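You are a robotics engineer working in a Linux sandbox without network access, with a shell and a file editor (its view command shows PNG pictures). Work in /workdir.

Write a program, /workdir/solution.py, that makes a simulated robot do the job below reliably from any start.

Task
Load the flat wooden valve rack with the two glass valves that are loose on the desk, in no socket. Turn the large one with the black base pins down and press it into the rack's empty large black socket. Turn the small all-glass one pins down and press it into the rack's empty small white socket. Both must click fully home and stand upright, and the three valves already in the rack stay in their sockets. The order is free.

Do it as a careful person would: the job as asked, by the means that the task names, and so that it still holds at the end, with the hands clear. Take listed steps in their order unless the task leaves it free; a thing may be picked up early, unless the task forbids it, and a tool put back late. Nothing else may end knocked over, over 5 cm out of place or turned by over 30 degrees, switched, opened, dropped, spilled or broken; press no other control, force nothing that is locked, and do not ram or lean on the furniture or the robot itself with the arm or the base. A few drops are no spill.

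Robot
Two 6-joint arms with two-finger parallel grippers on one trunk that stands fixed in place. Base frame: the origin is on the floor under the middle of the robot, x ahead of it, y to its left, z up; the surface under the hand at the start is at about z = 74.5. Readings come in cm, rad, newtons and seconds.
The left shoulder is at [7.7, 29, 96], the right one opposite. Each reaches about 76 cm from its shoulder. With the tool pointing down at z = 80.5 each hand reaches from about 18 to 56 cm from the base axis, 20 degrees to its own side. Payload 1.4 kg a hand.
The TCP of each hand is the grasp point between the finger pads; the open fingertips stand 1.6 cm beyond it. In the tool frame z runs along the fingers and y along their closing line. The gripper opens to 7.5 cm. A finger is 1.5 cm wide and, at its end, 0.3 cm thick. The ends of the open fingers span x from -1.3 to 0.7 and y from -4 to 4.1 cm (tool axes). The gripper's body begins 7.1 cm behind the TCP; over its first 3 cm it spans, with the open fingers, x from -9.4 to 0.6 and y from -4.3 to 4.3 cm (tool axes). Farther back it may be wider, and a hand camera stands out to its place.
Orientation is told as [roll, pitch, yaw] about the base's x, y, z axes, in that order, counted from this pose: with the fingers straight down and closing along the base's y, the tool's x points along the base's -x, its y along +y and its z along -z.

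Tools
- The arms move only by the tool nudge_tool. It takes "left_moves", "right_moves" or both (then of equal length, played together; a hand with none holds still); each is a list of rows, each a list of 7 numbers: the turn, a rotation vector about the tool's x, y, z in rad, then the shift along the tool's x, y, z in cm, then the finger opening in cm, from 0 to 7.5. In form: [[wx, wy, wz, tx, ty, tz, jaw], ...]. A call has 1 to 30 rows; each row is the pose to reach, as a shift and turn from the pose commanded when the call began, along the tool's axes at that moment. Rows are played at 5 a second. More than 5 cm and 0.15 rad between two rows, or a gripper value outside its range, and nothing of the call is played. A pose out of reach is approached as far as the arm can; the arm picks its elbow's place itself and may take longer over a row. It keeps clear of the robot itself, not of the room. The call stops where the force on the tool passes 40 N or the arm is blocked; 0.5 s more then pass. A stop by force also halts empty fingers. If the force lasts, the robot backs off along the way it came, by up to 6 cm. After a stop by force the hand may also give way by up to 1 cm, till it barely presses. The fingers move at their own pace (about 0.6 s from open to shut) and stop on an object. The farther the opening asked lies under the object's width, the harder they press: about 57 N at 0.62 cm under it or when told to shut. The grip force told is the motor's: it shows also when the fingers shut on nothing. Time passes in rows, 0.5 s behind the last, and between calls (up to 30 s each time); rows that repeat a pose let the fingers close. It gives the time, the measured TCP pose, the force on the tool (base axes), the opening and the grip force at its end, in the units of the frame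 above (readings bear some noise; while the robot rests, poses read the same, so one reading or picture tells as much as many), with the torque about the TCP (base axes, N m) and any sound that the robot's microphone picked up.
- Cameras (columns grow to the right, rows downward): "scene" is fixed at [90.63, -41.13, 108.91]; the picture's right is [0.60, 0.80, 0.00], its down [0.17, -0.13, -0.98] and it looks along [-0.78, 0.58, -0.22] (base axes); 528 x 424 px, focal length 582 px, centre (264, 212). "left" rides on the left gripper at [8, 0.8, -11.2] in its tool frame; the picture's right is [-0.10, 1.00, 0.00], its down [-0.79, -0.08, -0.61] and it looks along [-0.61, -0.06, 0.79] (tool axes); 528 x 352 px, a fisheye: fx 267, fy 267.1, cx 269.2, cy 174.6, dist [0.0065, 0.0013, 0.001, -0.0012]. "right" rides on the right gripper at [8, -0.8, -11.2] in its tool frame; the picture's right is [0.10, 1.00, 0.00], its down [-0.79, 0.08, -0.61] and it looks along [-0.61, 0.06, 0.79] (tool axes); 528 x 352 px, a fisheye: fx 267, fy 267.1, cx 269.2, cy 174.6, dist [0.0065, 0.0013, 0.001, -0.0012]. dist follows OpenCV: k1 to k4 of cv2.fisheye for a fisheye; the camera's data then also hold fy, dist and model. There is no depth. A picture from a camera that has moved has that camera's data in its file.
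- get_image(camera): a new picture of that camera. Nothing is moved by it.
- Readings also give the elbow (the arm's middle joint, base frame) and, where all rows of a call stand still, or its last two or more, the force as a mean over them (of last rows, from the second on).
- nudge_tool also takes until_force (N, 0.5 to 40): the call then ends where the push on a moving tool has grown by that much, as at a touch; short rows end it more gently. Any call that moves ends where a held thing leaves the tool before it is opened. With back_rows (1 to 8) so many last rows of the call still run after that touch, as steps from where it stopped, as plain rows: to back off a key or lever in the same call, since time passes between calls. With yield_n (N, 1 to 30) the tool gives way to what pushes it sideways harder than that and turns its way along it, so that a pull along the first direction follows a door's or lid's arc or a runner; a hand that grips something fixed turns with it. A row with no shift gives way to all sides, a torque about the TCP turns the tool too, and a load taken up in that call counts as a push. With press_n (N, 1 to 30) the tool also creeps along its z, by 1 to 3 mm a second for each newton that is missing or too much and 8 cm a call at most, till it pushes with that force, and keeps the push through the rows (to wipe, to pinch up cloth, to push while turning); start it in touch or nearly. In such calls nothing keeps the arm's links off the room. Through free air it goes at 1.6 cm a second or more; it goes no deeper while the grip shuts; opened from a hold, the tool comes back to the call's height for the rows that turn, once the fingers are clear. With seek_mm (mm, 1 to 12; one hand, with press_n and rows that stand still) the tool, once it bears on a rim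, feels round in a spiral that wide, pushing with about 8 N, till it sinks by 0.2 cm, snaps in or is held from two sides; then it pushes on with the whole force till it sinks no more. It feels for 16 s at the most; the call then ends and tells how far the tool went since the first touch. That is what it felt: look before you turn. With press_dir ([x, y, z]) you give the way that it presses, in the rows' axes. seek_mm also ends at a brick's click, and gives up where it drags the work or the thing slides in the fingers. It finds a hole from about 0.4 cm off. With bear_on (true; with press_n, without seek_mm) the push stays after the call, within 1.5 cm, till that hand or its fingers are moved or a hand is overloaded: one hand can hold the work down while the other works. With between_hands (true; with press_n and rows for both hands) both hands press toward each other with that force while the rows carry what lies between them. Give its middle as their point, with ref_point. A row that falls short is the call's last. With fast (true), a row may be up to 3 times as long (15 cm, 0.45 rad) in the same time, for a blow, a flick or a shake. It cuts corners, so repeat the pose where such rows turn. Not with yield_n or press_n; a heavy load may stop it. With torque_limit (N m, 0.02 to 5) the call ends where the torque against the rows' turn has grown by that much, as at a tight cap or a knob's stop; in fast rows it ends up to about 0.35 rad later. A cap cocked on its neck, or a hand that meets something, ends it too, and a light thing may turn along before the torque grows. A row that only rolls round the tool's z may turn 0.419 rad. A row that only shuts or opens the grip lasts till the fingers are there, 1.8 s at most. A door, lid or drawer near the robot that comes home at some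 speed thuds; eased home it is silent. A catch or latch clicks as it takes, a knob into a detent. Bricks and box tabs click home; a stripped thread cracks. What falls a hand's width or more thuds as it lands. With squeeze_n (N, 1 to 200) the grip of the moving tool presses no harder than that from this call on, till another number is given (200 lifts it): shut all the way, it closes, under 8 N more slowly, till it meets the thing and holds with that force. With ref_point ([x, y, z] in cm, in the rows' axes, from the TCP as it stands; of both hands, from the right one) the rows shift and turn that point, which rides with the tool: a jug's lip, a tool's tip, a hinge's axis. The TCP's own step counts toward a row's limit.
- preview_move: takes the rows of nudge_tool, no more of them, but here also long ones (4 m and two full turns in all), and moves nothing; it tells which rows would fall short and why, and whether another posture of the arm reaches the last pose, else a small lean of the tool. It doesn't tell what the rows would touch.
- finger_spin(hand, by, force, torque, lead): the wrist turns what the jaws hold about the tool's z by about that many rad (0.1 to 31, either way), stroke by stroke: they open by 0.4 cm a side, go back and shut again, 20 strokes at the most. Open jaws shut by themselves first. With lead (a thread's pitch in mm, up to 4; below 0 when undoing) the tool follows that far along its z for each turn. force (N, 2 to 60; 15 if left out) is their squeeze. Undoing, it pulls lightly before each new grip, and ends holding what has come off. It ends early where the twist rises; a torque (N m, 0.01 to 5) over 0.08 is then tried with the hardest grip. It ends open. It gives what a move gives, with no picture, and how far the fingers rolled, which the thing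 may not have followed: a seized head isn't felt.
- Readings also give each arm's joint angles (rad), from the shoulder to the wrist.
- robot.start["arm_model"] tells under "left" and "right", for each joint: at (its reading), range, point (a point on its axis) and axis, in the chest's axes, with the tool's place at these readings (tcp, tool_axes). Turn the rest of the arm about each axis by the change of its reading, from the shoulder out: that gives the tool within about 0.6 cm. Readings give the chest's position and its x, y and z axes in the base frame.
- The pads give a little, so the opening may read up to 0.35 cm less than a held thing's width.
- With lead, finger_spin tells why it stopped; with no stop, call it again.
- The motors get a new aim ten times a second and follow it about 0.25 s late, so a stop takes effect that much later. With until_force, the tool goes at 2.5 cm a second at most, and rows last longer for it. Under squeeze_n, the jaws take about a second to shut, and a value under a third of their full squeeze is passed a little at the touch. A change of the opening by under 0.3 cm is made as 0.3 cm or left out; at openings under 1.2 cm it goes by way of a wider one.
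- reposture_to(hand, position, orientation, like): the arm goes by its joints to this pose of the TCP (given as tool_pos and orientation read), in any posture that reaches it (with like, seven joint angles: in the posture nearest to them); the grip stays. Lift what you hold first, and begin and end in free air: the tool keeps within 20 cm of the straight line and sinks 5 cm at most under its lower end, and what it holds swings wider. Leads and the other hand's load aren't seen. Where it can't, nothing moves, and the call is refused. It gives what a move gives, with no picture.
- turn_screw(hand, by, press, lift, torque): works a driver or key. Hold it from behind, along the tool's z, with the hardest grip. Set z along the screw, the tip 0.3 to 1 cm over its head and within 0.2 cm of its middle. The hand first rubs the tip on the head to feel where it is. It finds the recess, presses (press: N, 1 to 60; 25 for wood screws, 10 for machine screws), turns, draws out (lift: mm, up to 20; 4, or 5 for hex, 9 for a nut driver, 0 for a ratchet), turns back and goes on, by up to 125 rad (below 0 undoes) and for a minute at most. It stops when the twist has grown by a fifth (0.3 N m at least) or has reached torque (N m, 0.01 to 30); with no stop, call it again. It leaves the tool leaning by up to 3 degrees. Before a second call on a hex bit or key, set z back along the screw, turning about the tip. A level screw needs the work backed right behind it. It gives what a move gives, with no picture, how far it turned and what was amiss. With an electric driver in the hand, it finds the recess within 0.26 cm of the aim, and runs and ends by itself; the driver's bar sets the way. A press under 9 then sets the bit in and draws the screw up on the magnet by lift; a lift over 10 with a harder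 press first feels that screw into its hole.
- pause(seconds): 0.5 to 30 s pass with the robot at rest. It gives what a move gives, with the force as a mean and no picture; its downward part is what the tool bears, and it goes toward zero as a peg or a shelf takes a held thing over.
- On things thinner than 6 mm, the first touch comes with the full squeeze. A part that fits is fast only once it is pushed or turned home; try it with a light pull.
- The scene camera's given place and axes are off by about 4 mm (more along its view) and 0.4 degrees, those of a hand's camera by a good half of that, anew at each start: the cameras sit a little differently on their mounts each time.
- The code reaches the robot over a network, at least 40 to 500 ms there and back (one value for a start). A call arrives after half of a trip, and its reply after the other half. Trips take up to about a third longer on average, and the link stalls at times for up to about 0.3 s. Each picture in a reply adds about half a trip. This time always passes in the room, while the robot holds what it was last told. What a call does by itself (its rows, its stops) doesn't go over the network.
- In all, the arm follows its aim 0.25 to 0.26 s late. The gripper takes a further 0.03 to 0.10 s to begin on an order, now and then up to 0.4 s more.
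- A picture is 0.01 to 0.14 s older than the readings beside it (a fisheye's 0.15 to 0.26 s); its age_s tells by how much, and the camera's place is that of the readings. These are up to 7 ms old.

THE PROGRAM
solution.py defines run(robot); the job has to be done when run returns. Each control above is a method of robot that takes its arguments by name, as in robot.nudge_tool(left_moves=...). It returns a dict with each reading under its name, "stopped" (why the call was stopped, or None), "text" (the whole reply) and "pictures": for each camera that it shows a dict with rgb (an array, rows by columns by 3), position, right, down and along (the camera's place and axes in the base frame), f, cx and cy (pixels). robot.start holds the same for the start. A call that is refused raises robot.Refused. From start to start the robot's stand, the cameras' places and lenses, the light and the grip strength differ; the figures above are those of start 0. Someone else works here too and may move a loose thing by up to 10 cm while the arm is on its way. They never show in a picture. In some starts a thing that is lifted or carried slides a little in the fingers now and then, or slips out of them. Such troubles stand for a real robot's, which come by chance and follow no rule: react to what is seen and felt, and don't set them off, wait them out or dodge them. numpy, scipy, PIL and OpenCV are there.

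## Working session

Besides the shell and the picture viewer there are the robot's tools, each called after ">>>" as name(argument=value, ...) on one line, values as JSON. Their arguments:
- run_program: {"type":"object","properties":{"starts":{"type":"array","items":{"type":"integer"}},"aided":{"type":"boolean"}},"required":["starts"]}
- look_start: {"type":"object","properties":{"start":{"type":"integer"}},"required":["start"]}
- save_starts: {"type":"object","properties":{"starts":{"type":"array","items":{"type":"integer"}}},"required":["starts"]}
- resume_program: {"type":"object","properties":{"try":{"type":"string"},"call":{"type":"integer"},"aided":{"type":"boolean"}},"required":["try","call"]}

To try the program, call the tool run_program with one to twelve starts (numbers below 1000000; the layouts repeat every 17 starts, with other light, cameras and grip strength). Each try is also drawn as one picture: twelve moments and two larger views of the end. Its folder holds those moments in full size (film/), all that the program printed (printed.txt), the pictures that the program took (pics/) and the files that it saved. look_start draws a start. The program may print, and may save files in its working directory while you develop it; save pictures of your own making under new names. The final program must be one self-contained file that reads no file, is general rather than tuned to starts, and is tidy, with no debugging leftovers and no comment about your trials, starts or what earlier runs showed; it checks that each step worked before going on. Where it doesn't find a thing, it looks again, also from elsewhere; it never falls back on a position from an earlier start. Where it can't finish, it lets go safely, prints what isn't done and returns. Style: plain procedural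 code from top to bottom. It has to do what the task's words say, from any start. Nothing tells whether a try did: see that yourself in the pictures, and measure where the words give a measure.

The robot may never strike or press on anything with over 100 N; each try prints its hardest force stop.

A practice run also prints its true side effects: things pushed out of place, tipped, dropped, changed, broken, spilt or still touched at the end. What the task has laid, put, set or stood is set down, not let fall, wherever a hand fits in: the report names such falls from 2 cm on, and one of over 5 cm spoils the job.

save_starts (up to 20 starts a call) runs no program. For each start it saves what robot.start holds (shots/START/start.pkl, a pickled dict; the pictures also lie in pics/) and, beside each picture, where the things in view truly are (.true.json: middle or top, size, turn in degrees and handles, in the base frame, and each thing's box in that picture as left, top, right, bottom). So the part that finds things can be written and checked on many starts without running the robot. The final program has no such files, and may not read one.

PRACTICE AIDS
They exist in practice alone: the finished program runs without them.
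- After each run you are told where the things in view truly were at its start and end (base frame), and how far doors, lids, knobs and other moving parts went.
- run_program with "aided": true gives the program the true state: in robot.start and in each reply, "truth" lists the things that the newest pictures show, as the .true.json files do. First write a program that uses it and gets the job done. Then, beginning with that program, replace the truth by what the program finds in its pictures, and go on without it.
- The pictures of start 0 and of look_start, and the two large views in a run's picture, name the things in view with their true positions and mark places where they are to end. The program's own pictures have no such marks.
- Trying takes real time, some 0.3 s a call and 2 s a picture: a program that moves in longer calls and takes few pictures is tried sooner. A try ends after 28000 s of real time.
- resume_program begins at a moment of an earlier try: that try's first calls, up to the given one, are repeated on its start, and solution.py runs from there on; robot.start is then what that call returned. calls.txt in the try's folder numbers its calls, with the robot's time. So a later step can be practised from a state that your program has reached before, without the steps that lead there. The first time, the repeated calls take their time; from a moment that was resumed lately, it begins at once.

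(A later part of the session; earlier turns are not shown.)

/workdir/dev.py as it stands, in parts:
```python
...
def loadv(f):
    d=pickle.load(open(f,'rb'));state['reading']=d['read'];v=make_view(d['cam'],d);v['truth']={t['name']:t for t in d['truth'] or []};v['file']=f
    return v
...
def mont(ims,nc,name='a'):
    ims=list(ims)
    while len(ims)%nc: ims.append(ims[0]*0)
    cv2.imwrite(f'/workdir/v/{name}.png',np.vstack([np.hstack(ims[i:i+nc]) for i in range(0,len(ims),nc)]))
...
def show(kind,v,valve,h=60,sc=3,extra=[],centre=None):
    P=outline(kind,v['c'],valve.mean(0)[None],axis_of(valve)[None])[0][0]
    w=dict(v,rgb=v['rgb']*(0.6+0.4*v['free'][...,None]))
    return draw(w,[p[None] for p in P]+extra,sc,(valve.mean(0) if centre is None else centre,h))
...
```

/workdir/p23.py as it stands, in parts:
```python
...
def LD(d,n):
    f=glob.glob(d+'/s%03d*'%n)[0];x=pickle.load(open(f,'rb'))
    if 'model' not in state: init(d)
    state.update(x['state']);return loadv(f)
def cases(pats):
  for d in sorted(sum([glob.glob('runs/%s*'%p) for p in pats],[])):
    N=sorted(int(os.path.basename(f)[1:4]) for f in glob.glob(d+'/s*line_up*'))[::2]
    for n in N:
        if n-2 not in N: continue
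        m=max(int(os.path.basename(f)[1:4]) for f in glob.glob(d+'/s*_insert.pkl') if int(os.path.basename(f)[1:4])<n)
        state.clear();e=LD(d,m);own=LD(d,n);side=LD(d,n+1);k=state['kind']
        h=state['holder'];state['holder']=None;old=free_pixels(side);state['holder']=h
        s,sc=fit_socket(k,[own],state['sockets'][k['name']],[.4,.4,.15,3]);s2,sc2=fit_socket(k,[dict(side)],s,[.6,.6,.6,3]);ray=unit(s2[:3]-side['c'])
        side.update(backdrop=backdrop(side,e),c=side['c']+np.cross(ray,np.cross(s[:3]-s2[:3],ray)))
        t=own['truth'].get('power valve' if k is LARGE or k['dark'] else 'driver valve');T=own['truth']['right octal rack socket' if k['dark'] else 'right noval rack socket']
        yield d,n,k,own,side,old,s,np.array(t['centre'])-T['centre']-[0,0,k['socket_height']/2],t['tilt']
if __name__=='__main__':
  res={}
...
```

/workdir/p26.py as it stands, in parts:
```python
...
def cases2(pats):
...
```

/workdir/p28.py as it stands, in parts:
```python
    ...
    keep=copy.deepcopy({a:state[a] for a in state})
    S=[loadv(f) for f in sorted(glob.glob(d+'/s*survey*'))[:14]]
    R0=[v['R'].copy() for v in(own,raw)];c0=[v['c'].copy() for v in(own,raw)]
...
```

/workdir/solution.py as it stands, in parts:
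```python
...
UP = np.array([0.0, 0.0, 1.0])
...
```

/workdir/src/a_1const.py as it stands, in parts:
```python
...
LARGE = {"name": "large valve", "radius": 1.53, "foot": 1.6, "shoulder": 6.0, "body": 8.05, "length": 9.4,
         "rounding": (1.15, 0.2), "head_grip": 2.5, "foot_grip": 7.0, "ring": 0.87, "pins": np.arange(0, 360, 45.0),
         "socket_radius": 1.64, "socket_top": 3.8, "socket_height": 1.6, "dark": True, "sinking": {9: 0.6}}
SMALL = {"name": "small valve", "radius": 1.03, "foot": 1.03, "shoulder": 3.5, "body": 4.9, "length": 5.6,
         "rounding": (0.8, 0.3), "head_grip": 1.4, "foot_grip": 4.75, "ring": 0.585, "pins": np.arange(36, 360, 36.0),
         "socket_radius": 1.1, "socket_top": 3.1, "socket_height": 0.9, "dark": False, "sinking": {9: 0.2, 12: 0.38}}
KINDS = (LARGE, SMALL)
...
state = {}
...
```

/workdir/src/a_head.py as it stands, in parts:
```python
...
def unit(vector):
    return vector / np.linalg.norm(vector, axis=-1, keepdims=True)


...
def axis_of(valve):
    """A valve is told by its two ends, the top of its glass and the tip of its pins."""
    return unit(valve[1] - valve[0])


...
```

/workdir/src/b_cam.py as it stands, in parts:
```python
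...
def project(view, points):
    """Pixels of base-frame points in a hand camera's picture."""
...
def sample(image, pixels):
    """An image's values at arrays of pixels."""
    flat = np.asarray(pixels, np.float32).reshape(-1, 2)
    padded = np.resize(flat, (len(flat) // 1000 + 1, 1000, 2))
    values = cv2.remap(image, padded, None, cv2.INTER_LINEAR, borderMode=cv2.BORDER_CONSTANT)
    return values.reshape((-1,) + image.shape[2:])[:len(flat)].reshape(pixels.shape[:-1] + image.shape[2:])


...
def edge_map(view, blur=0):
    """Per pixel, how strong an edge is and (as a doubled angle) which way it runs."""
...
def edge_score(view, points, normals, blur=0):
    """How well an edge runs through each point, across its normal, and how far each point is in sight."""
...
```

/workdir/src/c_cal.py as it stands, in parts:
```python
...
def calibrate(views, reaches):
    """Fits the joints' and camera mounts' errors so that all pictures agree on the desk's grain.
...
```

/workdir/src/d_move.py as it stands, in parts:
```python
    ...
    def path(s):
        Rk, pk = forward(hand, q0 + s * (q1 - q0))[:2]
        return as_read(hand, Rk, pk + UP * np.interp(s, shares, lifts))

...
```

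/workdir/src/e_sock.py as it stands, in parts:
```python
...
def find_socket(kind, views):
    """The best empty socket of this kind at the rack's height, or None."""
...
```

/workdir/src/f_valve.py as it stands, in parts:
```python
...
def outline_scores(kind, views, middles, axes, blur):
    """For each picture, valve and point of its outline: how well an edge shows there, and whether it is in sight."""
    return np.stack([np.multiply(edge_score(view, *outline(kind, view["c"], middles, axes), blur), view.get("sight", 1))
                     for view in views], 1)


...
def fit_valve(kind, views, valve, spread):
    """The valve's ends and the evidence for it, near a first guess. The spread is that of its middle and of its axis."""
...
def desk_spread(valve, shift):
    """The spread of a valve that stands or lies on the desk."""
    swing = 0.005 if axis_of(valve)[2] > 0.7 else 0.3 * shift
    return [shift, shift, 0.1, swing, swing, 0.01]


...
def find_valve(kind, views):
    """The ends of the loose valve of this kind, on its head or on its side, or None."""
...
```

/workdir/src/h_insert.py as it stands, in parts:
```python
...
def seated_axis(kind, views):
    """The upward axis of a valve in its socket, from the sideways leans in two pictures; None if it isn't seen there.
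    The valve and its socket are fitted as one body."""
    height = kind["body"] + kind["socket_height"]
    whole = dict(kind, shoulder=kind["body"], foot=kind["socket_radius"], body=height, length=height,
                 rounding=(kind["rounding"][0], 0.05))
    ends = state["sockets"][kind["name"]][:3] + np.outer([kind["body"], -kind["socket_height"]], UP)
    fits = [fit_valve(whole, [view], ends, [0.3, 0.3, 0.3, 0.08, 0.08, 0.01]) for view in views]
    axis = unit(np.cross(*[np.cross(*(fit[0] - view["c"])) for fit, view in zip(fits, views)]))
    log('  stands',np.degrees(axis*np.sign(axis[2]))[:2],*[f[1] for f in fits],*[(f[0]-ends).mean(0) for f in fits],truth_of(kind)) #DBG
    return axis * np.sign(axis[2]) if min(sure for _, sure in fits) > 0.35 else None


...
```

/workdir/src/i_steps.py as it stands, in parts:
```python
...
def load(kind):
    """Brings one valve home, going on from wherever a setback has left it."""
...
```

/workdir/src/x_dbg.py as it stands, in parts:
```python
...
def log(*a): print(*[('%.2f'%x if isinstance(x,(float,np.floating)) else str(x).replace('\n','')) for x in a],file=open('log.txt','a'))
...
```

View /workdir/v/a.png

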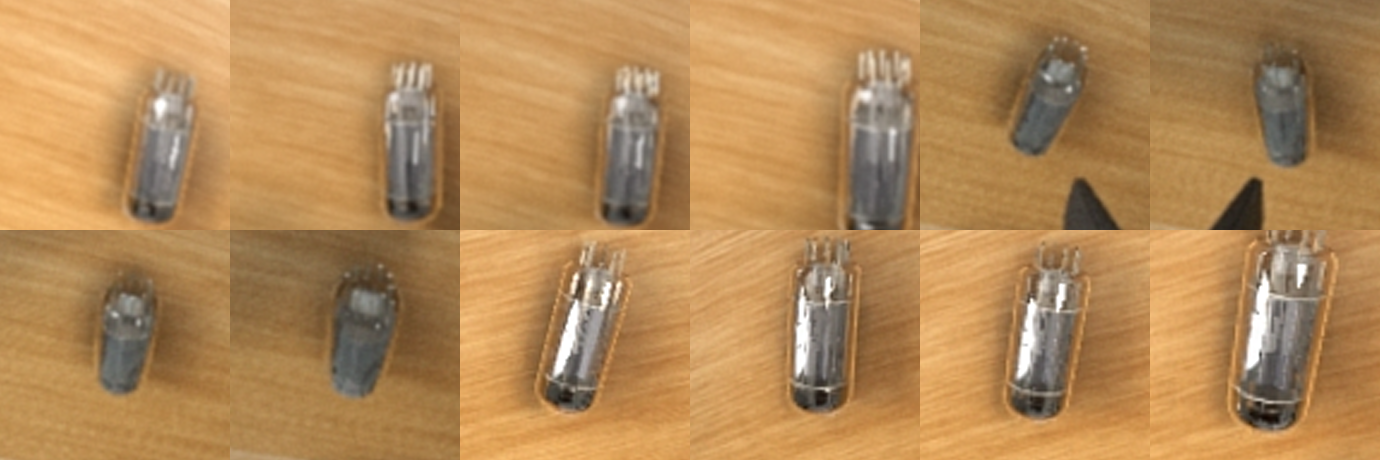

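```bash
cd /workdir; cat > p33.py <<'EOF'
from p23 import *
def surveys(pats):
  for d in sorted(sum([glob.glob('runs/%s*'%p) for p in pats],[])):
    N=sorted(int(os.path.basename(f)[1:4]) for f in glob.glob(d+'/s*survey*'))
    G=[];
    for n in N:
        if G and G[-1][-1]==n-1 and len(G[-1])<14: G[-1].append(n)
        else: G.append([n])
    for g in G[1:]:
        nxt=glob.glob(d+'/s%03d*'%(g[-1]+1))
        if not nxt: continue
        state.clear();LD(d,g[-1]+1);state['holder']=None;state['loose']={}
        V=[loadv(glob.glob(d+'/s%03d*'%n)[0]) for n in g]
        T={}
        for v in V: T.update(v['truth'])
        yield d,g[0],V,T
def odd_map(view):
    if 'odd' not in view:
        image = cv2.GaussianBlur(view["rgb"], (0, 0), 0.8)
        change = np.log(image + 25) - np.log(cv2.medianBlur(image.astype(np.uint8), 61) + np.float32(25))
        odd = np.clip(np.linalg.norm(change - 0.6 * change.mean(2, keepdims=True), axis=2) / 0.12 - 0.3, 0, 1)
        view['odd']=np.dstack([odd,change.mean(2),change[...,2]-change[...,0],np.linalg.norm(edge_map(view),axis=2)])
    return view['odd']
def prof(views,pts):
    t,w=0,1e-6
    for v in views:
        px=project(v,pts);f=sample(v['free'],px)/((pts-v['c'])**2).sum(-1)*900*np.abs(unit(pts-v['c'])[...,2])**2
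        t=t+sample(odd_map(v),px)*f[...,None];w=w+f
    return t/w[...,None]
if __name__=='__main__':
  seen=set()
  for d,n,V,T in surveys(sys.argv[1:]):
    for k,name in((LARGE,'power valve'),(SMALL,'driver valve')):
        t=T.get(name)
        if not t or not 80<t['tilt']<100 or (d,name,round(t['centre'][0])) in seen: continue
        seen.add((d,name,round(t['centre'][0])))
        v=find_valve(k,V);print(d,n,name,t['centre'],t['yaw'])
        if v is None: continue
        a=axis_of(v);s=np.cross(a,UP);ts=np.arange(-1.25,k['length']+1,0.5)
        P=prof(V,v[0]+ts[:,None,None]*a+np.array([-.4,0,.4])[:,None]*s).mean(1)
        print(' t',ts)
        for c in range(4): print('  ',P[:,c])
EOF
python p33.py 030 2>&1 | cut -c1-200
```

```text
find large valve False 4748 [61.54 -6.18 79.31] [-0.  0.  1.] [0.26 0.23 0.23 0.21]
find large valve True 11562 [32.19  5.37 76.11] [-0.95 -0.32  0.01] [0.62 0.39 0.43 0.49]
runs/030_start14 19 power valve [32.8, 5.6, 76.1] -72.0
 t [-1.25 -0.75 -0.25  0.25  0.75  1.25  1.75  2.25  2.75  3.25  3.75  4.25  4.75  5.25  5.75  6.25  6.75  7.25  7.75  8.25  8.75  9.25  9.75 10.25]
   [0.03 0.06 0.3  0.96 1.   1.   1.   1.   1.   1.   1.   0.98 1.   1.   1.   1.   0.99 1.   1.   1.   1.   0.85 0.13 0.04]
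   [-0.   -0.02 -0.05 -0.27 -0.27 -0.14 -0.09 -0.02  0.    0.01  0.02 -0.01 -0.    0.07 -0.24 -0.74 -0.76 -0.77 -0.72 -0.5  -0.47 -0.31 -0.06 -0.02]
   [-0.   -0.    0.07  0.36  0.53  0.53  0.54  0.55  0.53  0.52  0.5   0.47  0.43  0.37  0.37  0.38  0.43  0.43  0.39  0.35  0.32  0.08 -0.02 -0.03]
   [0.48 0.62 1.19 1.4  1.3  1.19 1.09 0.92 1.1  1.12 1.16 1.24 1.38 1.9  2.06 1.19 1.07 1.3  2.04 2.35 2.35 2.28 0.53 0.57]
find small valve False 8371 [61.12 -6.33 77.51] [0. 0. 1.] [0.32 0.2  0.3  0.25]
find small valve True 11854 [33.05 -4.96 75.66] [-0.91  0.42  0.  ] [0.5  0.49 0.42 0.49]
runs/030_start14 113 driver valve [33.5, -5.6, 75.5] -115.0
 t [-1.25 -0.75 -0.25  0.25  0.75  1.25  1.75  2.25  2.75  3.25  3.75  4.25  4.75  5.25  5.75  6.25]
   [0.07 0.15 0.34 1.   1.   1.   1.   1.   1.   1.   1.   0.99 0.92 0.81 0.24 0.07]
   [ 0.01 -0.02 -0.04 -0.46 -0.35 -0.2  -0.11 -0.09 -0.08 -0.07 -0.02  0.11 -0.01 -0.1  -0.07 -0.01]
   [-0.   -0.01  0.08  0.36  0.48  0.51  0.51  0.5   0.49  0.45  0.38  0.36  0.25  0.12  0.   -0.02]
   [0.78 0.65 1.43 1.61 1.5  1.59 1.48 1.5  1.45 1.51 1.75 1.77 1.58 1.06 0.86 0.6 ]
find small valve False 7823 [ 51.84 -23.01  77.44] [-0. -0.  1.] [0.26 0.28 0.25 0.27]
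find small valve True 11750 [34.38  6.35 76.11] [0.91 0.41 0.  ] [0.46 0.46 0.49 0.42]
runs/030_start14 165 driver valve [35.0, 0.0, 75.5] -107.0
 t [-1.25 -0.75 -0.25  0.25  0.75  1.25  1.75  2.25  2.75  3.25  3.75  4.25  4.75  5.25  5.75  6.25]
   [1.   1.   1.   1.   1.   1.   1.   1.   1.   1.   1.   1.   0.99 0.47 0.11 0.04]
   [-0.72 -0.47  0.11 -0.02  0.04  0.07  0.08  0.06  0.03 -0.01 -0.12 -0.17 -0.33 -0.13 -0.03 -0.02]
   [ 0.41  0.38  0.38  0.4   0.49  0.5   0.52  0.53  0.54  0.55  0.53  0.51  0.42  0.14 -0.   -0.01]
   [1.17 1.66 2.07 1.45 1.31 1.26 1.27 1.26 1.16 1.13 1.08 1.39 1.23 1.39 0.82 0.55]
find large valve False 4383 [55.56 27.65 79.42] [-0.  0.  1.] [0.25 0.24 0.3  0.24]
find large valve True 12077 [32.66  6.6  76.17] [-0.82 -0.57  0.01] [0.47 0.51 0.48 0.58]
runs/030_start15 19 power valve [33.0, 5.1, 76.1] -59.0
 t [-1.25 -0.75 -0.25  0.25  0.75  1.25  1.75  2.25  2.75  3.25  3.75  4.25  4.75  5.25  5.75  6.25  6.75  7.25  7.75  8.25  8.75  9.25  9.75 10.25]
   [0.05 0.08 0.27 0.82 1.   1.   1.   1.   1.   1.   1.   1.   1.   1.   1.   1.   1.   1.   1.   1.   0.99 0.99 0.34 0.14]
   [-0.02 -0.04 -0.07 -0.22 -0.26 -0.13 -0.04 -0.01 -0.    0.   -0.01 -0.05 -0.09 -0.12 -0.2  -0.62 -0.75 -0.76 -0.71 -0.63 -0.52 -0.53 -0.11 -0.03]
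   [-0.01 -0.01  0.03  0.26  0.51  0.55  0.55  0.56  0.55  0.53  0.52  0.5   0.45  0.39  0.39  0.39  0.42  0.42  0.39  0.34  0.3   0.18  0.01 -0.01]
   [0.5  0.63 1.01 1.48 1.3  1.25 1.14 1.13 1.09 1.08 1.05 1.12 1.29 1.67 1.48 1.33 1.24 1.4  1.84 1.96 2.29 2.21 1.02 0.61]
find small valve False 7736 [61.52 -2.94 77.61] [0. 0. 1.] [0.26 0.2  0.21 0.22]
find small valve True 11194 [34.58 -5.44 75.6 ] [-0.96 -0.28  0.  ] [0.48 0.43 0.43 0.47]
runs/030_start15 50 driver valve [34.2, -7.6, 75.5] -76.0
 t [-1.25 -0.75 -0.25  0.25  0.75  1.25  1.75  2.25  2.75  3.25  3.75  4.25  4.75  5.25  5.75  6.25]
   [0.07 0.07 0.4  0.96 1.   1.   1.   0.99 1.   1.   1.   0.99 0.98 0.68 0.2  0.09]
   [ 0.04  0.02 -0.06 -0.31 -0.38 -0.18 -0.09 -0.08 -0.07 -0.09 -0.11  0.03 -0.03 -0.02 -0.07 -0.03]
   [ 0.03  0.03  0.04  0.22  0.4   0.46  0.48  0.48  0.47  0.45  0.37  0.36  0.27  0.15 -0.02 -0.04]
   [0.35 0.6  1.   1.43 1.45 1.35 1.37 1.45 1.42 1.28 1.3  1.29 1.15 1.02 0.75 0.41]
find large valve False 4475 [56.51 24.24 79.56] [-0. -0.  1.] [0.26 0.29 0.24 0.24]
find large valve True 11561 [32.97  5.78 76.46] [ 0.96  0.27 -0.  ] [0.43 0.45 0.41 0.43]
runs/030_start16 19 power valve [32.5, 5.9, 76.1] -70.0
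find small valve False 7713 [61.15 -6.5  77.61] [-0.  0.  1.] [0.32 0.2  0.23 0.21]
find small valve True 12141 [ 60.88 -10.56  75.87] [ 0.06 -1.   -0.  ] [0.46 0.44 0.44 0.43]
runs/030_start16 127 driver valve [34.0, -7.7, 75.5] -78.0
 t [-1.25 -0.75 -0.25  0.25  0.75  1.25  1.75  2.25  2.75  3.25  3.75  4.25  4.75  5.25  5.75  6.25]
   [1.   1.   1.   1.   1.   1.   1.   0.99 0.97 0.93 0.88 0.78 0.68 0.66 0.7  0.72]
   [-0.06 -0.1   0.01  0.13  0.15  0.15  0.14  0.13  0.12  0.1   0.08  0.06  0.04  0.03  0.03  0.03]
   [0.35 0.38 0.35 0.36 0.35 0.34 0.31 0.29 0.28 0.26 0.24 0.21 0.19 0.18 0.19 0.19]
   [1.18 1.2  1.22 0.85 0.66 0.61 0.62 0.63 0.64 0.66 0.66 0.7  0.73 0.74 0.73 0.75]
```

```bash
cd /workdir; for d in runs/02[789]* runs/030* runs/032*; do n=$(grep -c "out of reach" $d/log.txt); [ $n -gt 0 ] && echo $d $n $(grep -o "row [0-9]*: the arm[^;]*; short by [0-9.]* cm" $d/log.txt | sed 's/row [0-9]*: the arm//' | sort | uniq -c | sort -rn | head -3); done; grep -h "SETBACK" runs/030*/log.txt | sort | uniq -c; grep -h "  near" runs/02[89]*/log.txt runs/032*/log.txt | awk '{for(i=1;i<=NF;i++) if ($i ~ /\]\]$/) print $(i+1), $(i+2)}' | sort -k2 | head -12 | tr '\n' ';'
```

```text
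runs/030_start14 31 7 would meet the robot's body; short by 0.9 cm 7 would meet the robot's body; short by 0.8 cm 4 would meet the robot's body; short by 1.1 cm
runs/030_start15 13 4 would meet the robot's body; short by 0.8 cm 4 would meet the robot's body; short by 0.7 cm 2 would meet the robot's body; short by 0.4 cm
runs/030_start16 31 10 would meet the robot's body; short by 0.9 cm 7 would meet the robot's body; short by 1.0 cm 5 would meet the robot's body; short by 0.7 cm
      3 SETBACK it did not click into its socket
      2 SETBACK it is not where it was expected
      6 SETBACK it slipped out of the fingers
     12 SETBACK the fingers did not close on it
      2 SETBACK the other hand did not get hold of it
      1 SETBACK the right arm was stopped on its way
3 0.38;1 0.41;1 0.41;1 0.42;1 0.44;1 0.45;3 0.46;3 0.46;3 0.46;1 0.47;1 0.47;3 0.47;
```

```bash
cd /workdir; for s in 14 15 16; do grep -E "^shared|^socket|^find|near|SETBACK" runs/030_start$s/log.txt | head -${N:-22} | sed 's/  */ /g' | cut -c1-135 | grep -v "find.*False.*\[0.[23]"; echo; done 2>&1 | sed -n '20,42p'; for d in runs/02[789]* runs/032*; do echo $d $(grep -m2 "^socket" $d/log.txt | cut -c8-30); done
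```

```text
find large valve True 11832 [32.44 5.77 76.08] [-0.94 -0.33 0.02] [0.64 0.45 0.43 0.46]

shared [540 336 230 226 281 313 400 559 339 243 163 339 305 386]
socket [ 52.26 12.6 78.29 138.4 ] [ 1.44 13.59 1.41 1.4 0.45 1.54]
socket [ 53.36 1.73 77.61 239.82] [7.38 0.63 0.42 0.53 0.94 0.45]
find large valve False 4660 [37.61 8.84 79.26] [0. 0. 1.] [0.59 0.3 0.22 0.24]
find small valve False 7971 [38.33 -5.02 77.45] [0. 0. 1.] [0.6 0.26 0.22 0.21]
 near [[-0.33 0.39 0.29] [-0.34 0.31 0.29]] 3 0.57 [37.54 9.38 79.1 ]
 near [[-0.01 0.06 0.01] [ 0. 0.05 0. ]] 1 0.60 [37.51 9.42 79.1 ]
SETBACK it slipped out of the fingers
shared [1258 734 487 531 670 787 921 1309 690 627 337 705 634 833 1375 803 815 394 610 719 914 1406 943 513 574 841 1004 1182]
socket [52.31 12.68 78.46 47.99] [ 1.35 0.28 10.29 1.05 1.92 -0.37]
socket [ 53.47 1.75 77.72 236.98] [7.24 0.23 1.38 0.95 0.13 0.52]
find large valve True 12459 [32.65 6.71 76.14] [-0.82 -0.57 0.01] [0.63 0.45 0.52 0.48]
find small valve False 7690 [38.33 -5.08 77.45] [0. 0. 1.] [0.57 0.31 0.32 0.27]
 near [[-0.19 0.27 0.09] [-0.14 0.73 0.2 ]] 3 0.57 [32.54 7.24 76.08]
 near [[-0.07 0.18 0. ] [-0.11 -0.15 -0.05]] 1 0.62 [32.59 7.29 76.14]
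 near [[ 0.13 0.27 0.55] [-0.05 0.22 0.62]] 3 0.61 [28.65 0.48 83.9 ]
 near [[-0. -0.3 0.2 ] [ 0.11 -0.16 0.15]] 1 0.56 [28.78 0.22 83.93]
 near [[-0.47 0.32 0.14] [-0.47 0.3 0.14]] 3 0.35 [38.51 -4.53 77.47]
 near [[-0.13 -0.03 -0. ] [-0.13 -0.04 -0. ]] 1 0.43 [38.63 -4.5 77.52]
SETBACK it slipped out of the fingers
shared [1252 747 533 444 652 744 926 1298 750 555 380 772 669 856 1381 875 559 485 761 860 1150 1474 912 686 438 761 816 1066]
runs/027_start0 [51.8 5.32 78.33 0.2 [ 52.4 -5.55 77.68 2
runs/027_start1 [52.17 14.23 78.33 44.3 [ 52.47 3.24 77.68 2
runs/027_start2 [53.14 10.15 78.28 0.5 [ 53.67 -0.81 77.6 2
runs/028_start3 [53.33 5.01 78.38 45.5 [ 53.9 -6.01 77.73 2
runs/028_start4 [51.72 17.36 78.32 2.2 [ 52.66 6.36 77.65 2
runs/028_start5 [51.36 10.1 78.32 -0.5 [ 51.8 -0.89 77.65 2
runs/028_start6 [52.95 7.61 78.3 92.5 [ 54.02 -3.3 77.66 2
runs/028_start7 [52.94 13.54 78.36 88.2 [ 53.11 2.58 77.69 2
runs/028_start8 [52.81 9.21 78.23 -1.4 [ 53.08 -1.77 77.56 2
runs/029_start10 [53.61 13.43 78.31 -1.2 [ 53.85 2.46 77.63 2
runs/029_start11 [52.63 9.54 78.34 89.4 [ 53.03 -1.26 77.66 2
runs/029_start12 [ 52.89 15.15 78.32 1 [ 53.38 4.3 77.65 2
runs/029_start13 [52.63 11.46 78.31 92.0 [ 53.56 0.44 77.62 2
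runs/029_start3 [53.28 4.94 78.38 45.9 [ 53.86 -6.07 77.71 2
runs/029_start9 [ 53.29 4.46 78.32 1 [ 53.66 -6.6 77.65 2
runs/032_start0 [51.79 5.36 78.34 45.6 [ 52.43 -5.48 77.66 2
runs/032_start1 [52.18 14.1 78.33 88.9 [ 52.48 3.13 77.67 2
runs/032_start2 [53.24 10.07 78.33 89.5 [ 53.71 -0.91 77.66 2
```

```bash
cd /workdir; grep -B8 "3 0.35" runs/030_start15/log.txt | grep look; cat > p34.py <<'EOF'
from p23 import *
d='runs/030_start15';N=[int(a) for a in sys.argv[1:]]
V=[LD(d,n) for n in N];state['holder']=None
g=np.array([[38.33,-5.08,74.65],[38.33,-5.08,80.25]])
v,s=fit_valve(SMALL,V[:3],g,desk_spread(g,.6));print(v,s)
mont([show(SMALL,w,v,40,4) for w in V],4)
EOF
python p34.py 46 47 48 49
```

```text
#138 look 46 right reach_for
#140 look 47 right reach_for
#142 look 48 right reach_for
[[38.5  -4.52 74.67]
 [38.51 -4.53 80.27]] 0.3538358212650707
```

View /workdir/v/a.png

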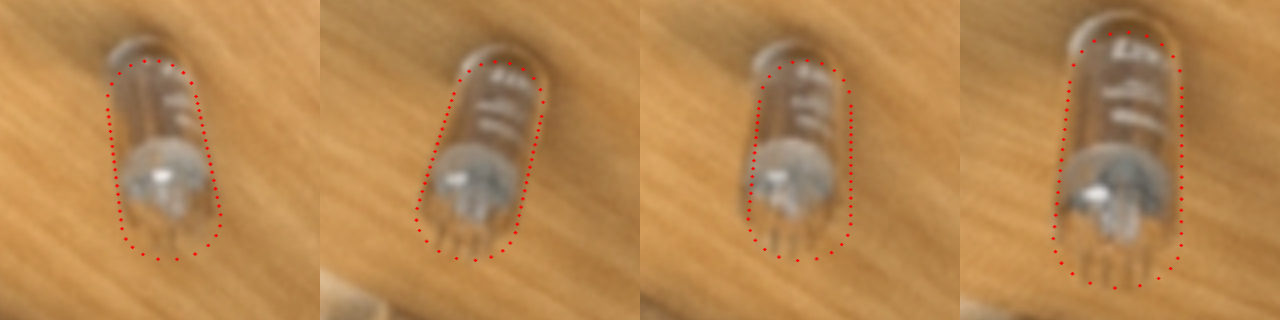

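```bash
cd /workdir; cat > p35.py <<'EOF'
from p23 import *
def picks(pats,want):
  for d in sorted(sum([glob.glob('runs/%s*'%p) for p in pats],[])):
    Ls=open(d+'/log.txt').read().split('\n')
    for i,l in enumerate(Ls):
        if l.startswith('pick') and l.endswith(' 20'):
            N=[int(m.split()[2]) for m in Ls[i:i+16] if 'look' in m and 'reach_for' in m][:4]
            if len(N)<4: continue
            state.clear();V=[LD(d,n) for n in N]
            k=LARGE if state['kind']['dark'] else SMALL
            if k is not want: continue
            f=[m for m in Ls[:i] if m.startswith('find '+k['name']+' False')][-1]
            c=np.array(f.split('[')[1].split(']')[0].split(),float)
            yield d,k,V,c+np.outer([-.5,.5],UP)*k['length']
if __name__=='__main__':
  ims=[]
  for d,k,V,g in picks(sys.argv[1:],SMALL):
    v,s=fit_valve(k,V[:3],g,desk_spread(g,.6));w,s2=fit_valve(k,V[3:],v,np.minimum(desk_spread(g,.6),[.12]*3+[.015]*3))
    print(d[5:],(w-g).mean(0),'%.2f %.2f'%(s,s2));ims.append(show(k,V[3],w,44,2.6))
  mont(ims,6)
EOF
python p35.py 027 028 029 030 032
```

```text
029_start10 [0.04 0.39 0.13] 0.47 0.46
029_start11 [ 0.24 -0.99 -0.09] 0.48 0.41
029_start12 [ 0.17  0.41 -0.02] 0.48 0.48
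029_start13 [0.16 0.33 0.15] 0.46 0.42
029_start3 [ 0.31 -0.74  0.11] 0.54 0.51
029_start9 [ 0.23 -0.79 -0.02] 0.54 0.43
030_start14 [ 0.13 -1.01  0.09] 0.46 0.49
030_start15 [0.29 0.57 0.07] 0.35 0.43
030_start16 [ 0.01  0.23 -0.02] 0.38 0.48
032_start0 [ 0.39 -0.69 -0.01] 0.46 0.40
032_start1 [-0.22  0.15 -0.18] 0.46 0.55
032_start2 [ 0.24 -0.6  -0.  ] 0.51 0.47
```

View /workdir/v/a.png

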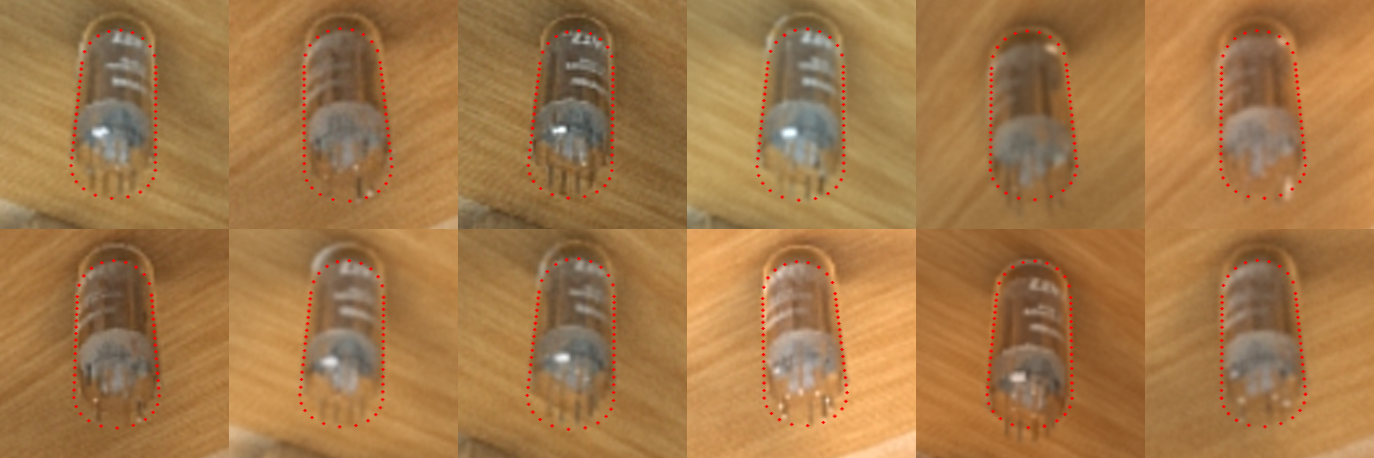

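```bash
cd /workdir; cat > p36.py <<'EOF'
from p35 import *
def ring_scan(views,valve,ts,rs):
    out=np.zeros((2,len(ts),len(rs)))
    a=axis_of(valve)
    for v in views:
        side=unit(np.cross(a,valve[0]-v['c']));to=np.cross(side,a);to*=np.sign(to@(v['c']-valve[0]))
        for h,sg in enumerate((1,-1)):
            arc=np.radians(np.linspace(20,160,9))[:,None];o=np.cos(arc)*side+sg*np.sin(arc)*to
            P=valve[0]+ts[:,None,None,None]*a+rs[None,:,None,None]*o
            out[h]+=edge_score(v,P,unit(np.cross(np.cross(a,o),v['c']-P)))[0].mean(-1)
    return out/len(views)
ts=np.arange(0.3,5.01,0.1);rs=np.arange(.7,1.06,.05)
def rep(name,o):
    print(name)
    for h in(0,1):
        m=o[h].max(1);pk=[i for i in range(1,len(ts)-1) if m[i]>m[i-1] and m[i]>=m[i+1]];pk.sort(key=lambda i:-m[i])
        print('  ',['near','far'][h],['t%.1f r%.2f %.2f'%(ts[i],rs[o[h,i].argmax()],m[i]) for i in pk[:4]])
for d,N in(('runs/030_start14',range(161,165)),('runs/030_start16',range(141,145))):
    state.clear();V=[LD(d,n) for n in N];state['holder']=None
    f=[m for m in open(d+'/log.txt').read().split('#')if 'find small valve True' in m]
    for m in f:
        l=[x for x in m.split('\n') if 'find small valve True' in x][0]
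        c=np.array(l.split('[')[1].split(']')[0].split(),float);a=np.array(l.split('[')[2].split(']')[0].split(),float)
        if a[0]>0:a=-a
        g=c+np.outer([-.5,.5],a)*5.6
        v,s=fit_valve(SMALL,V[:3],g,desk_spread(g,.6))
        if s>.4: rep(d+' %.2f'%s,ring_scan(V[:3],v,ts,rs));break
from p26 import cases2
for d,n,k,own,side,tc,tt in cases2(['032']):
    if tt>4: continue
    height=5.85;whole=dict(k,shoulder=k['body'],foot=k['socket_radius'],body=height,length=height,rounding=(.8,0.05))
    ends=state['sockets'][k['name']][:3]+np.outer([k['body'],k['body']-height],UP)
    v,s=fit_valve(whole,[own],ends,[.3,.3,.3,.03,.03,.01]);rep(d+' %.2f'%s,ring_scan([own],v,ts,rs))
for d,k,V,g in picks(['029_start3','032_start1','029_start12','030_start14'],SMALL):
    v,s=fit_valve(k,V[:3],g,desk_spread(g,.6));w,s2=fit_valve(k,V[3:],v,np.minimum(desk_spread(g,.6),[.12]*3+[.015]*3))
    rep(d,ring_scan(V[3:],w,ts,rs))
EOF
python p36.py
```

```text
runs/030_start14 0.43
   near ['t0.8 r0.70 0.10', 't4.1 r1.05 0.10', 't2.9 r0.90 0.04', 't4.9 r1.05 0.03']
   far ['t2.8 r0.85 -0.03', 't2.3 r0.75 -0.03', 't1.5 r1.05 -0.03', 't3.8 r0.75 -0.22']
runs/032_start0 0.66
   near ['t1.1 r0.85 1.45', 't0.6 r0.75 1.08', 't4.9 r0.80 0.86', 't2.0 r0.80 0.63']
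   far ['t0.7 r0.75 1.45', 't1.1 r0.70 0.75', 't1.3 r0.85 0.55', 't2.2 r0.80 0.30']
runs/032_start1 0.59
   near ['t0.5 r0.90 1.77', 't1.2 r0.75 1.25', 't0.8 r0.80 1.04', 't3.5 r0.70 0.98']
   far ['t0.8 r0.80 0.99', 't2.3 r0.70 0.42', 't4.8 r0.85 0.27', 't1.9 r0.70 0.18']
runs/032_start2 0.68
   near ['t4.8 r0.80 1.27', 't1.1 r0.80 1.15', 't0.6 r0.90 0.84', 't3.7 r0.95 0.55']
   far ['t1.0 r0.70 0.89', 't1.5 r0.70 0.61', 't2.1 r0.80 0.47', 't1.7 r1.05 0.28']
runs/029_start12
   near ['t3.2 r1.00 1.61', 't0.5 r1.00 1.33', 't2.2 r1.05 0.77', 't1.0 r0.85 0.69']
   far ['t3.3 r0.95 0.83', 't0.7 r0.85 0.46', 't4.0 r0.70 0.40', 't1.2 r0.95 0.20']
runs/029_start3
   near ['t3.8 r1.00 1.39', 't1.1 r1.00 0.73', 't0.6 r1.05 0.68', 't1.8 r1.00 0.48']
   far ['t4.0 r0.90 0.71', 't2.0 r0.80 0.46', 't4.9 r0.90 0.33', 't1.0 r1.05 0.02']
runs/030_start14
   near ['t3.1 r0.85 1.66', 't0.6 r1.05 1.24', 't2.1 r1.05 0.60', 't3.8 r0.80 0.46']
   far ['t3.5 r0.95 0.75', 't3.9 r0.70 0.70', 't1.4 r0.70 0.51', 't4.3 r1.00 0.35']
runs/032_start1
   near ['t3.6 r0.80 1.64', 't1.0 r0.80 1.41', 't1.2 r0.95 1.37', 't1.7 r0.85 0.79']
   far ['t4.1 r0.95 0.70', 't4.4 r0.70 0.63', 't1.0 r0.70 0.33', 't0.6 r1.05 0.33']
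```

```bash
cd /workdir; cat > p37.py <<'EOF'
from p35 import *
import dev
outline0=outline
def outline_r(kind,camera,middles,axes):
    P,N=outline0(kind,camera,middles,axes)
    tops, axes = (middles - axes * kind["length"] / 2)[:, None], axes[:, None]
    side = unit(np.cross(axes, tops - camera));near=np.cross(axes,side)
    arc = np.radians(np.linspace(20, 160, 9))[:, None];P,N=[P],[N]
    for t,r,sg in kind.get('rings',[]):
        o=np.cos(arc)*side+sg*np.sin(arc)*near
        P.append(tops+t*axes+r*o);N.append(unit(np.cross(np.cross(axes,o),camera-P[-1])))
    return np.concatenate(P,1),np.concatenate(N,1)
dev.outline=outline_r
def total(k,V,v):
    t,s=outline_scores(k,V,v.mean(0)[None],axis_of(v)[None],0)[:,:,0].sum(1)
    return np.add.reduceat(t,[0,16,32,41]+list(range(50,len(t),9)))/len(V)
if __name__=='__main__':
  D=list(picks(['029','030','032'],SMALL))
  for rings in ([],*[[(t,r,1),(t,r,-1)] for t in(3.5,3.7,3.9) for r in(.9,1.0)]):
    k=dict(SMALL,rings=rings);S=[];E=[]
    for d,_,V,g in D:
        for w in V:
            v,s=fit_valve(k,[w],g,desk_spread(g,.6)[:2]+[.01,.005,.005,.01]);S.append(total(k,[w],v));E.append((v-g).mean(0)@w['tool'][0])
    print(rings[:1],np.mean(S,0),np.mean(S,0).sum().round(1),np.mean(E,0),np.std(E,0))
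EOF
time python p37.py
```

```text
[] [13.95 15.37  7.21  2.78] 39.3 [-0.21 -0.1   0.08] [0.39 0.3  0.14]
[(3.5, 0.9, 1)] [13.62 15.56  4.87  1.82 12.72  2.25] 50.8 [-0.26 -0.1   0.1 ] [0.32 0.29 0.12]
[(3.5, 1.0, 1)] [13.6  15.48  5.3   1.22 12.63  6.38] 54.6 [-0.37 -0.1   0.14] [0.34 0.3  0.12]
[(3.7, 0.9, 1)] [13.51 15.58  5.33  2.99 13.25  3.44] 54.1 [-0.13 -0.1   0.05] [0.32 0.29 0.11]
[(3.7, 1.0, 1)] [13.54 15.53  5.3   2.59 13.43  6.06] 56.5 [-0.18 -0.1   0.07] [0.32 0.29 0.12]
[(3.9, 0.9, 1)] [13.34 15.57  3.9   3.52 12.48  4.79] 53.6 [ 0.02 -0.11 -0.01] [0.33 0.29 0.12]
[(3.9, 1.0, 1)] [13.59 15.66  4.61  3.5  13.03  6.08] 56.5 [-0.04 -0.1   0.02] [0.34 0.29 0.12]
real	0m33.804s
user	0m33.697s
sys	0m0.304s
```

```bash
cd /workdir; cat > p38.py <<'EOF'
from p37 import *
import pickle
D=[]
for want in(SMALL,LARGE):
  for d,k,V,g in picks(['029','030','032'],want):
    state['holder']=None;S=[loadv(f) for f in sorted(glob.glob(d+'/s*survey*'))[:14]]
    sh=calibrate(S+V,(10,6))
    T={}
    for v in S: T.update(v['truth'])
    so=[find_socket(kk,S) for kk in KINDS]
    A=np.array([complex(*s[:2]) for s in so]);B=np.array([complex(*T[n]['centre'][:2]) for n in('right octal rack socket','right noval rack socket')])
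    rot=(A[1]-A[0])/(B[1]-B[0]);rot/=abs(rot);c=A.mean()+rot*(complex(*T['driver valve' if k is SMALL else 'power valve']['centre'][:2])-B.mean())
    t=np.array([c.real,c.imag,state['desk']+k['length']/2])+np.outer([-.5,.5],UP)*k['length']
    print(d,sh[-4:],(g-t).mean(0));D.append((d,k['name'],V,t))
pickle.dump(D,open('/tmp/picks.pkl','wb'))
EOF
python p38.py | grep -v "^socket"; cat > p39.py <<'EOF'
from p37 import *
D=pickle.load(open('/tmp/picks.pkl','rb'))
ims=[]
for d,n,V,t in D:
    k=SMALL if n[0]=='s' else LARGE
    k=dict(k,rings=[(3.7,1,1),(3.7,1,-1)] if k is SMALL else [(6,1.6,1),(6,1.6,-1)])
    ims.append(show(k,V[3],t,44 if n[0]=='s' else 66,2.6 if n[0]=='s' else 2.6*44/66))
mont(ims[:18],6)
EOF
python p39.py
```

```text
runs/029_start10 [473 528 516 401] [0.   0.1  0.02]
runs/029_start11 [375 369 377 333] [ 0.26 -0.03  0.17]
runs/029_start12 [484 512 526 374] [0.13 0.23 0.12]
runs/029_start13 [436 483 490 316] [-0.11 -0.16  0.09]
runs/029_start3 [279 292 299 223] [-0.    0.15  0.08]
runs/029_start9 [318 313 338 251] [-0.05 -0.25  0.1 ]
runs/030_start14 [408 420 417 368] [ 0.26 -0.31  0.1 ]
runs/030_start15 [470 526 514 407] [-0.02  0.02  0.19]
runs/030_start16 [420 501 473 319] [0.25 0.24 0.13]
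runs/032_start0 [365 339 353 291] [0.13 0.56 0.13]
runs/032_start1 [520 552 552 413] [-0.07 -0.04 -0.06]
runs/032_start2 [427 405 406 358] [-0.01 -0.18  0.09]
runs/029_start10 [378 360 360 403] [0.07 0.24 0.02]
runs/029_start11 [333 326 317 278] [ 0.13  0.33 -0.03]
runs/029_start12 [389 375 367 328] [ 0.12 -0.1  -0.  ]
runs/029_start13 [365 405 356 325] [-0.05  0.03  0.05]
runs/029_start3 [381 416 364 353] [-0.08 -0.07 -0.04]
runs/029_start9 [433 435 446 331] [-0.01  0.2   0.  ]
runs/030_start14 [375 402 374 383] [ 0.05  0.18 -0.01]
runs/030_start15 [418 436 456 377] [0.07 0.07 0.06]
runs/030_start16 [391 393 361 363] [0.12 0.18 0.01]
```

View /workdir/v/a.png

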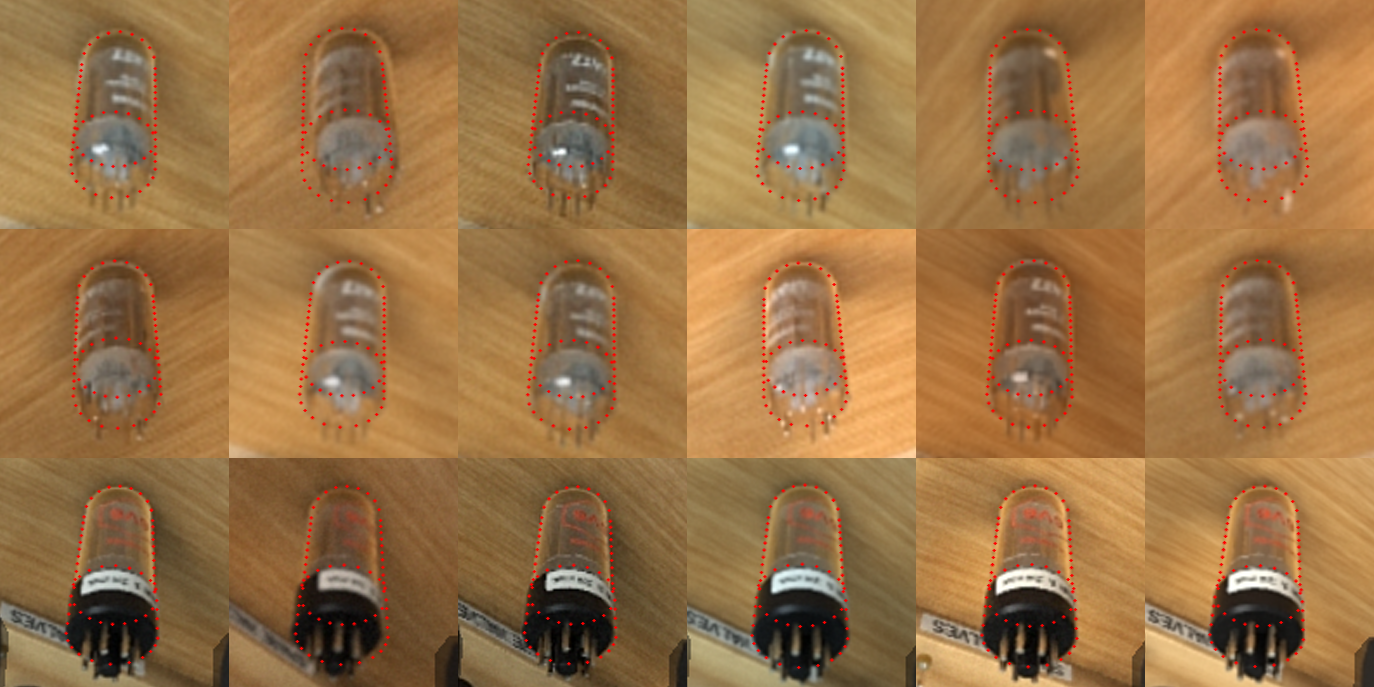

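```bash
cd /workdir; cat > p39.py <<'EOF'
from p37 import *
D=pickle.load(open('/tmp/picks.pkl','rb'))
def outline_n(kind,camera,middles,axes):
    P,N=outline0(kind,camera,middles,axes)
    tops, axes = (middles - axes * kind["length"] / 2)[:, None], axes[:, None]
    side = unit(np.cross(axes, tops - camera));near=np.cross(axes,side)
    arc = np.radians(np.linspace(20, 160, 9))[:, None];P,N=[P],[N]
    for t,r,sg in kind.get('rings',[]):
        o=np.cos(arc)*side+sg*np.sin(arc)*near
        P.append(tops+t*axes+r*o);N.append(unit(np.cross(np.cross(axes,o),camera-P[-1])))
    return np.concatenate(P,1),np.concatenate(N,1)
if __name__=='__main__':
 for K,opts in((SMALL,([],[(3.8,.95,1)],[(3.8,.95,1),(3.8,.95,-1)],[(3.8,.95,1),(1.1,.9,1)],[(3.7,.9,1),(1.1,.9,1)])),(LARGE,([],[(6,1.6,1)],[(6,1.6,1),(7.95,1.55,1)]))):
  for rings in opts:
    k=dict(K,rings=rings);E=[];S=[];rng=np.random.default_rng(0)
    for d,n,V,t in D:
        if n!=K['name']: continue
        g=t+np.r_[rng.normal(size=2)*.4,0]
        v,s=fit_valve(k,V[:3],g,desk_spread(g,.6));w,s2=fit_valve(k,V[3:],v,np.minimum(desk_spread(g,.6),[.12]*3+[.015]*3))
        E.append((w[1]-t[1])@V[3]['tool'][0]);S.append([s,s2])
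    print(rings,np.mean(E,0),np.std(E,0),np.abs(E).max(0),np.mean(S,0),np.min(S,0))
EOF
python p39.py
```

```text
[] [-0.12  0.02  0.06] [0.13 0.08 0.07] [0.4  0.17 0.16] [0.56 0.51] [0.51 0.41]
[(3.8, 0.95, 1)] [-0.11  0.02  0.07] [0.06 0.07 0.06] [0.22 0.18 0.16] [0.59 0.56] [0.54 0.5 ]
[(3.8, 0.95, 1), (3.8, 0.95, -1)] [-0.1   0.02  0.02] [0.07 0.08 0.06] [0.22 0.2  0.11] [0.59 0.55] [0.55 0.49]
[(3.8, 0.95, 1), (1.1, 0.9, 1)] [-0.08  0.02  0.04] [0.07 0.07 0.07] [0.18 0.18 0.14] [0.59 0.57] [0.54 0.5 ]
[(3.7, 0.9, 1), (1.1, 0.9, 1)] [-0.1   0.02  0.03] [0.05 0.07 0.05] [0.19 0.18 0.1 ] [0.59 0.57] [0.54 0.49]
[] [-0.05 -0.04  0.13] [0.05 0.06 0.06] [0.13 0.17 0.24] [0.63 0.61] [0.58 0.57]
[(6, 1.6, 1)] [-0.12 -0.02  0.14] [0.04 0.05 0.06] [0.21 0.13 0.25] [0.65 0.63] [0.6  0.59]
[(6, 1.6, 1), (7.95, 1.55, 1)] [-0.07 -0.02  0.11] [0.07 0.05 0.06] [0.2  0.12 0.2 ] [0.64 0.62] [0.6 0.6]
```

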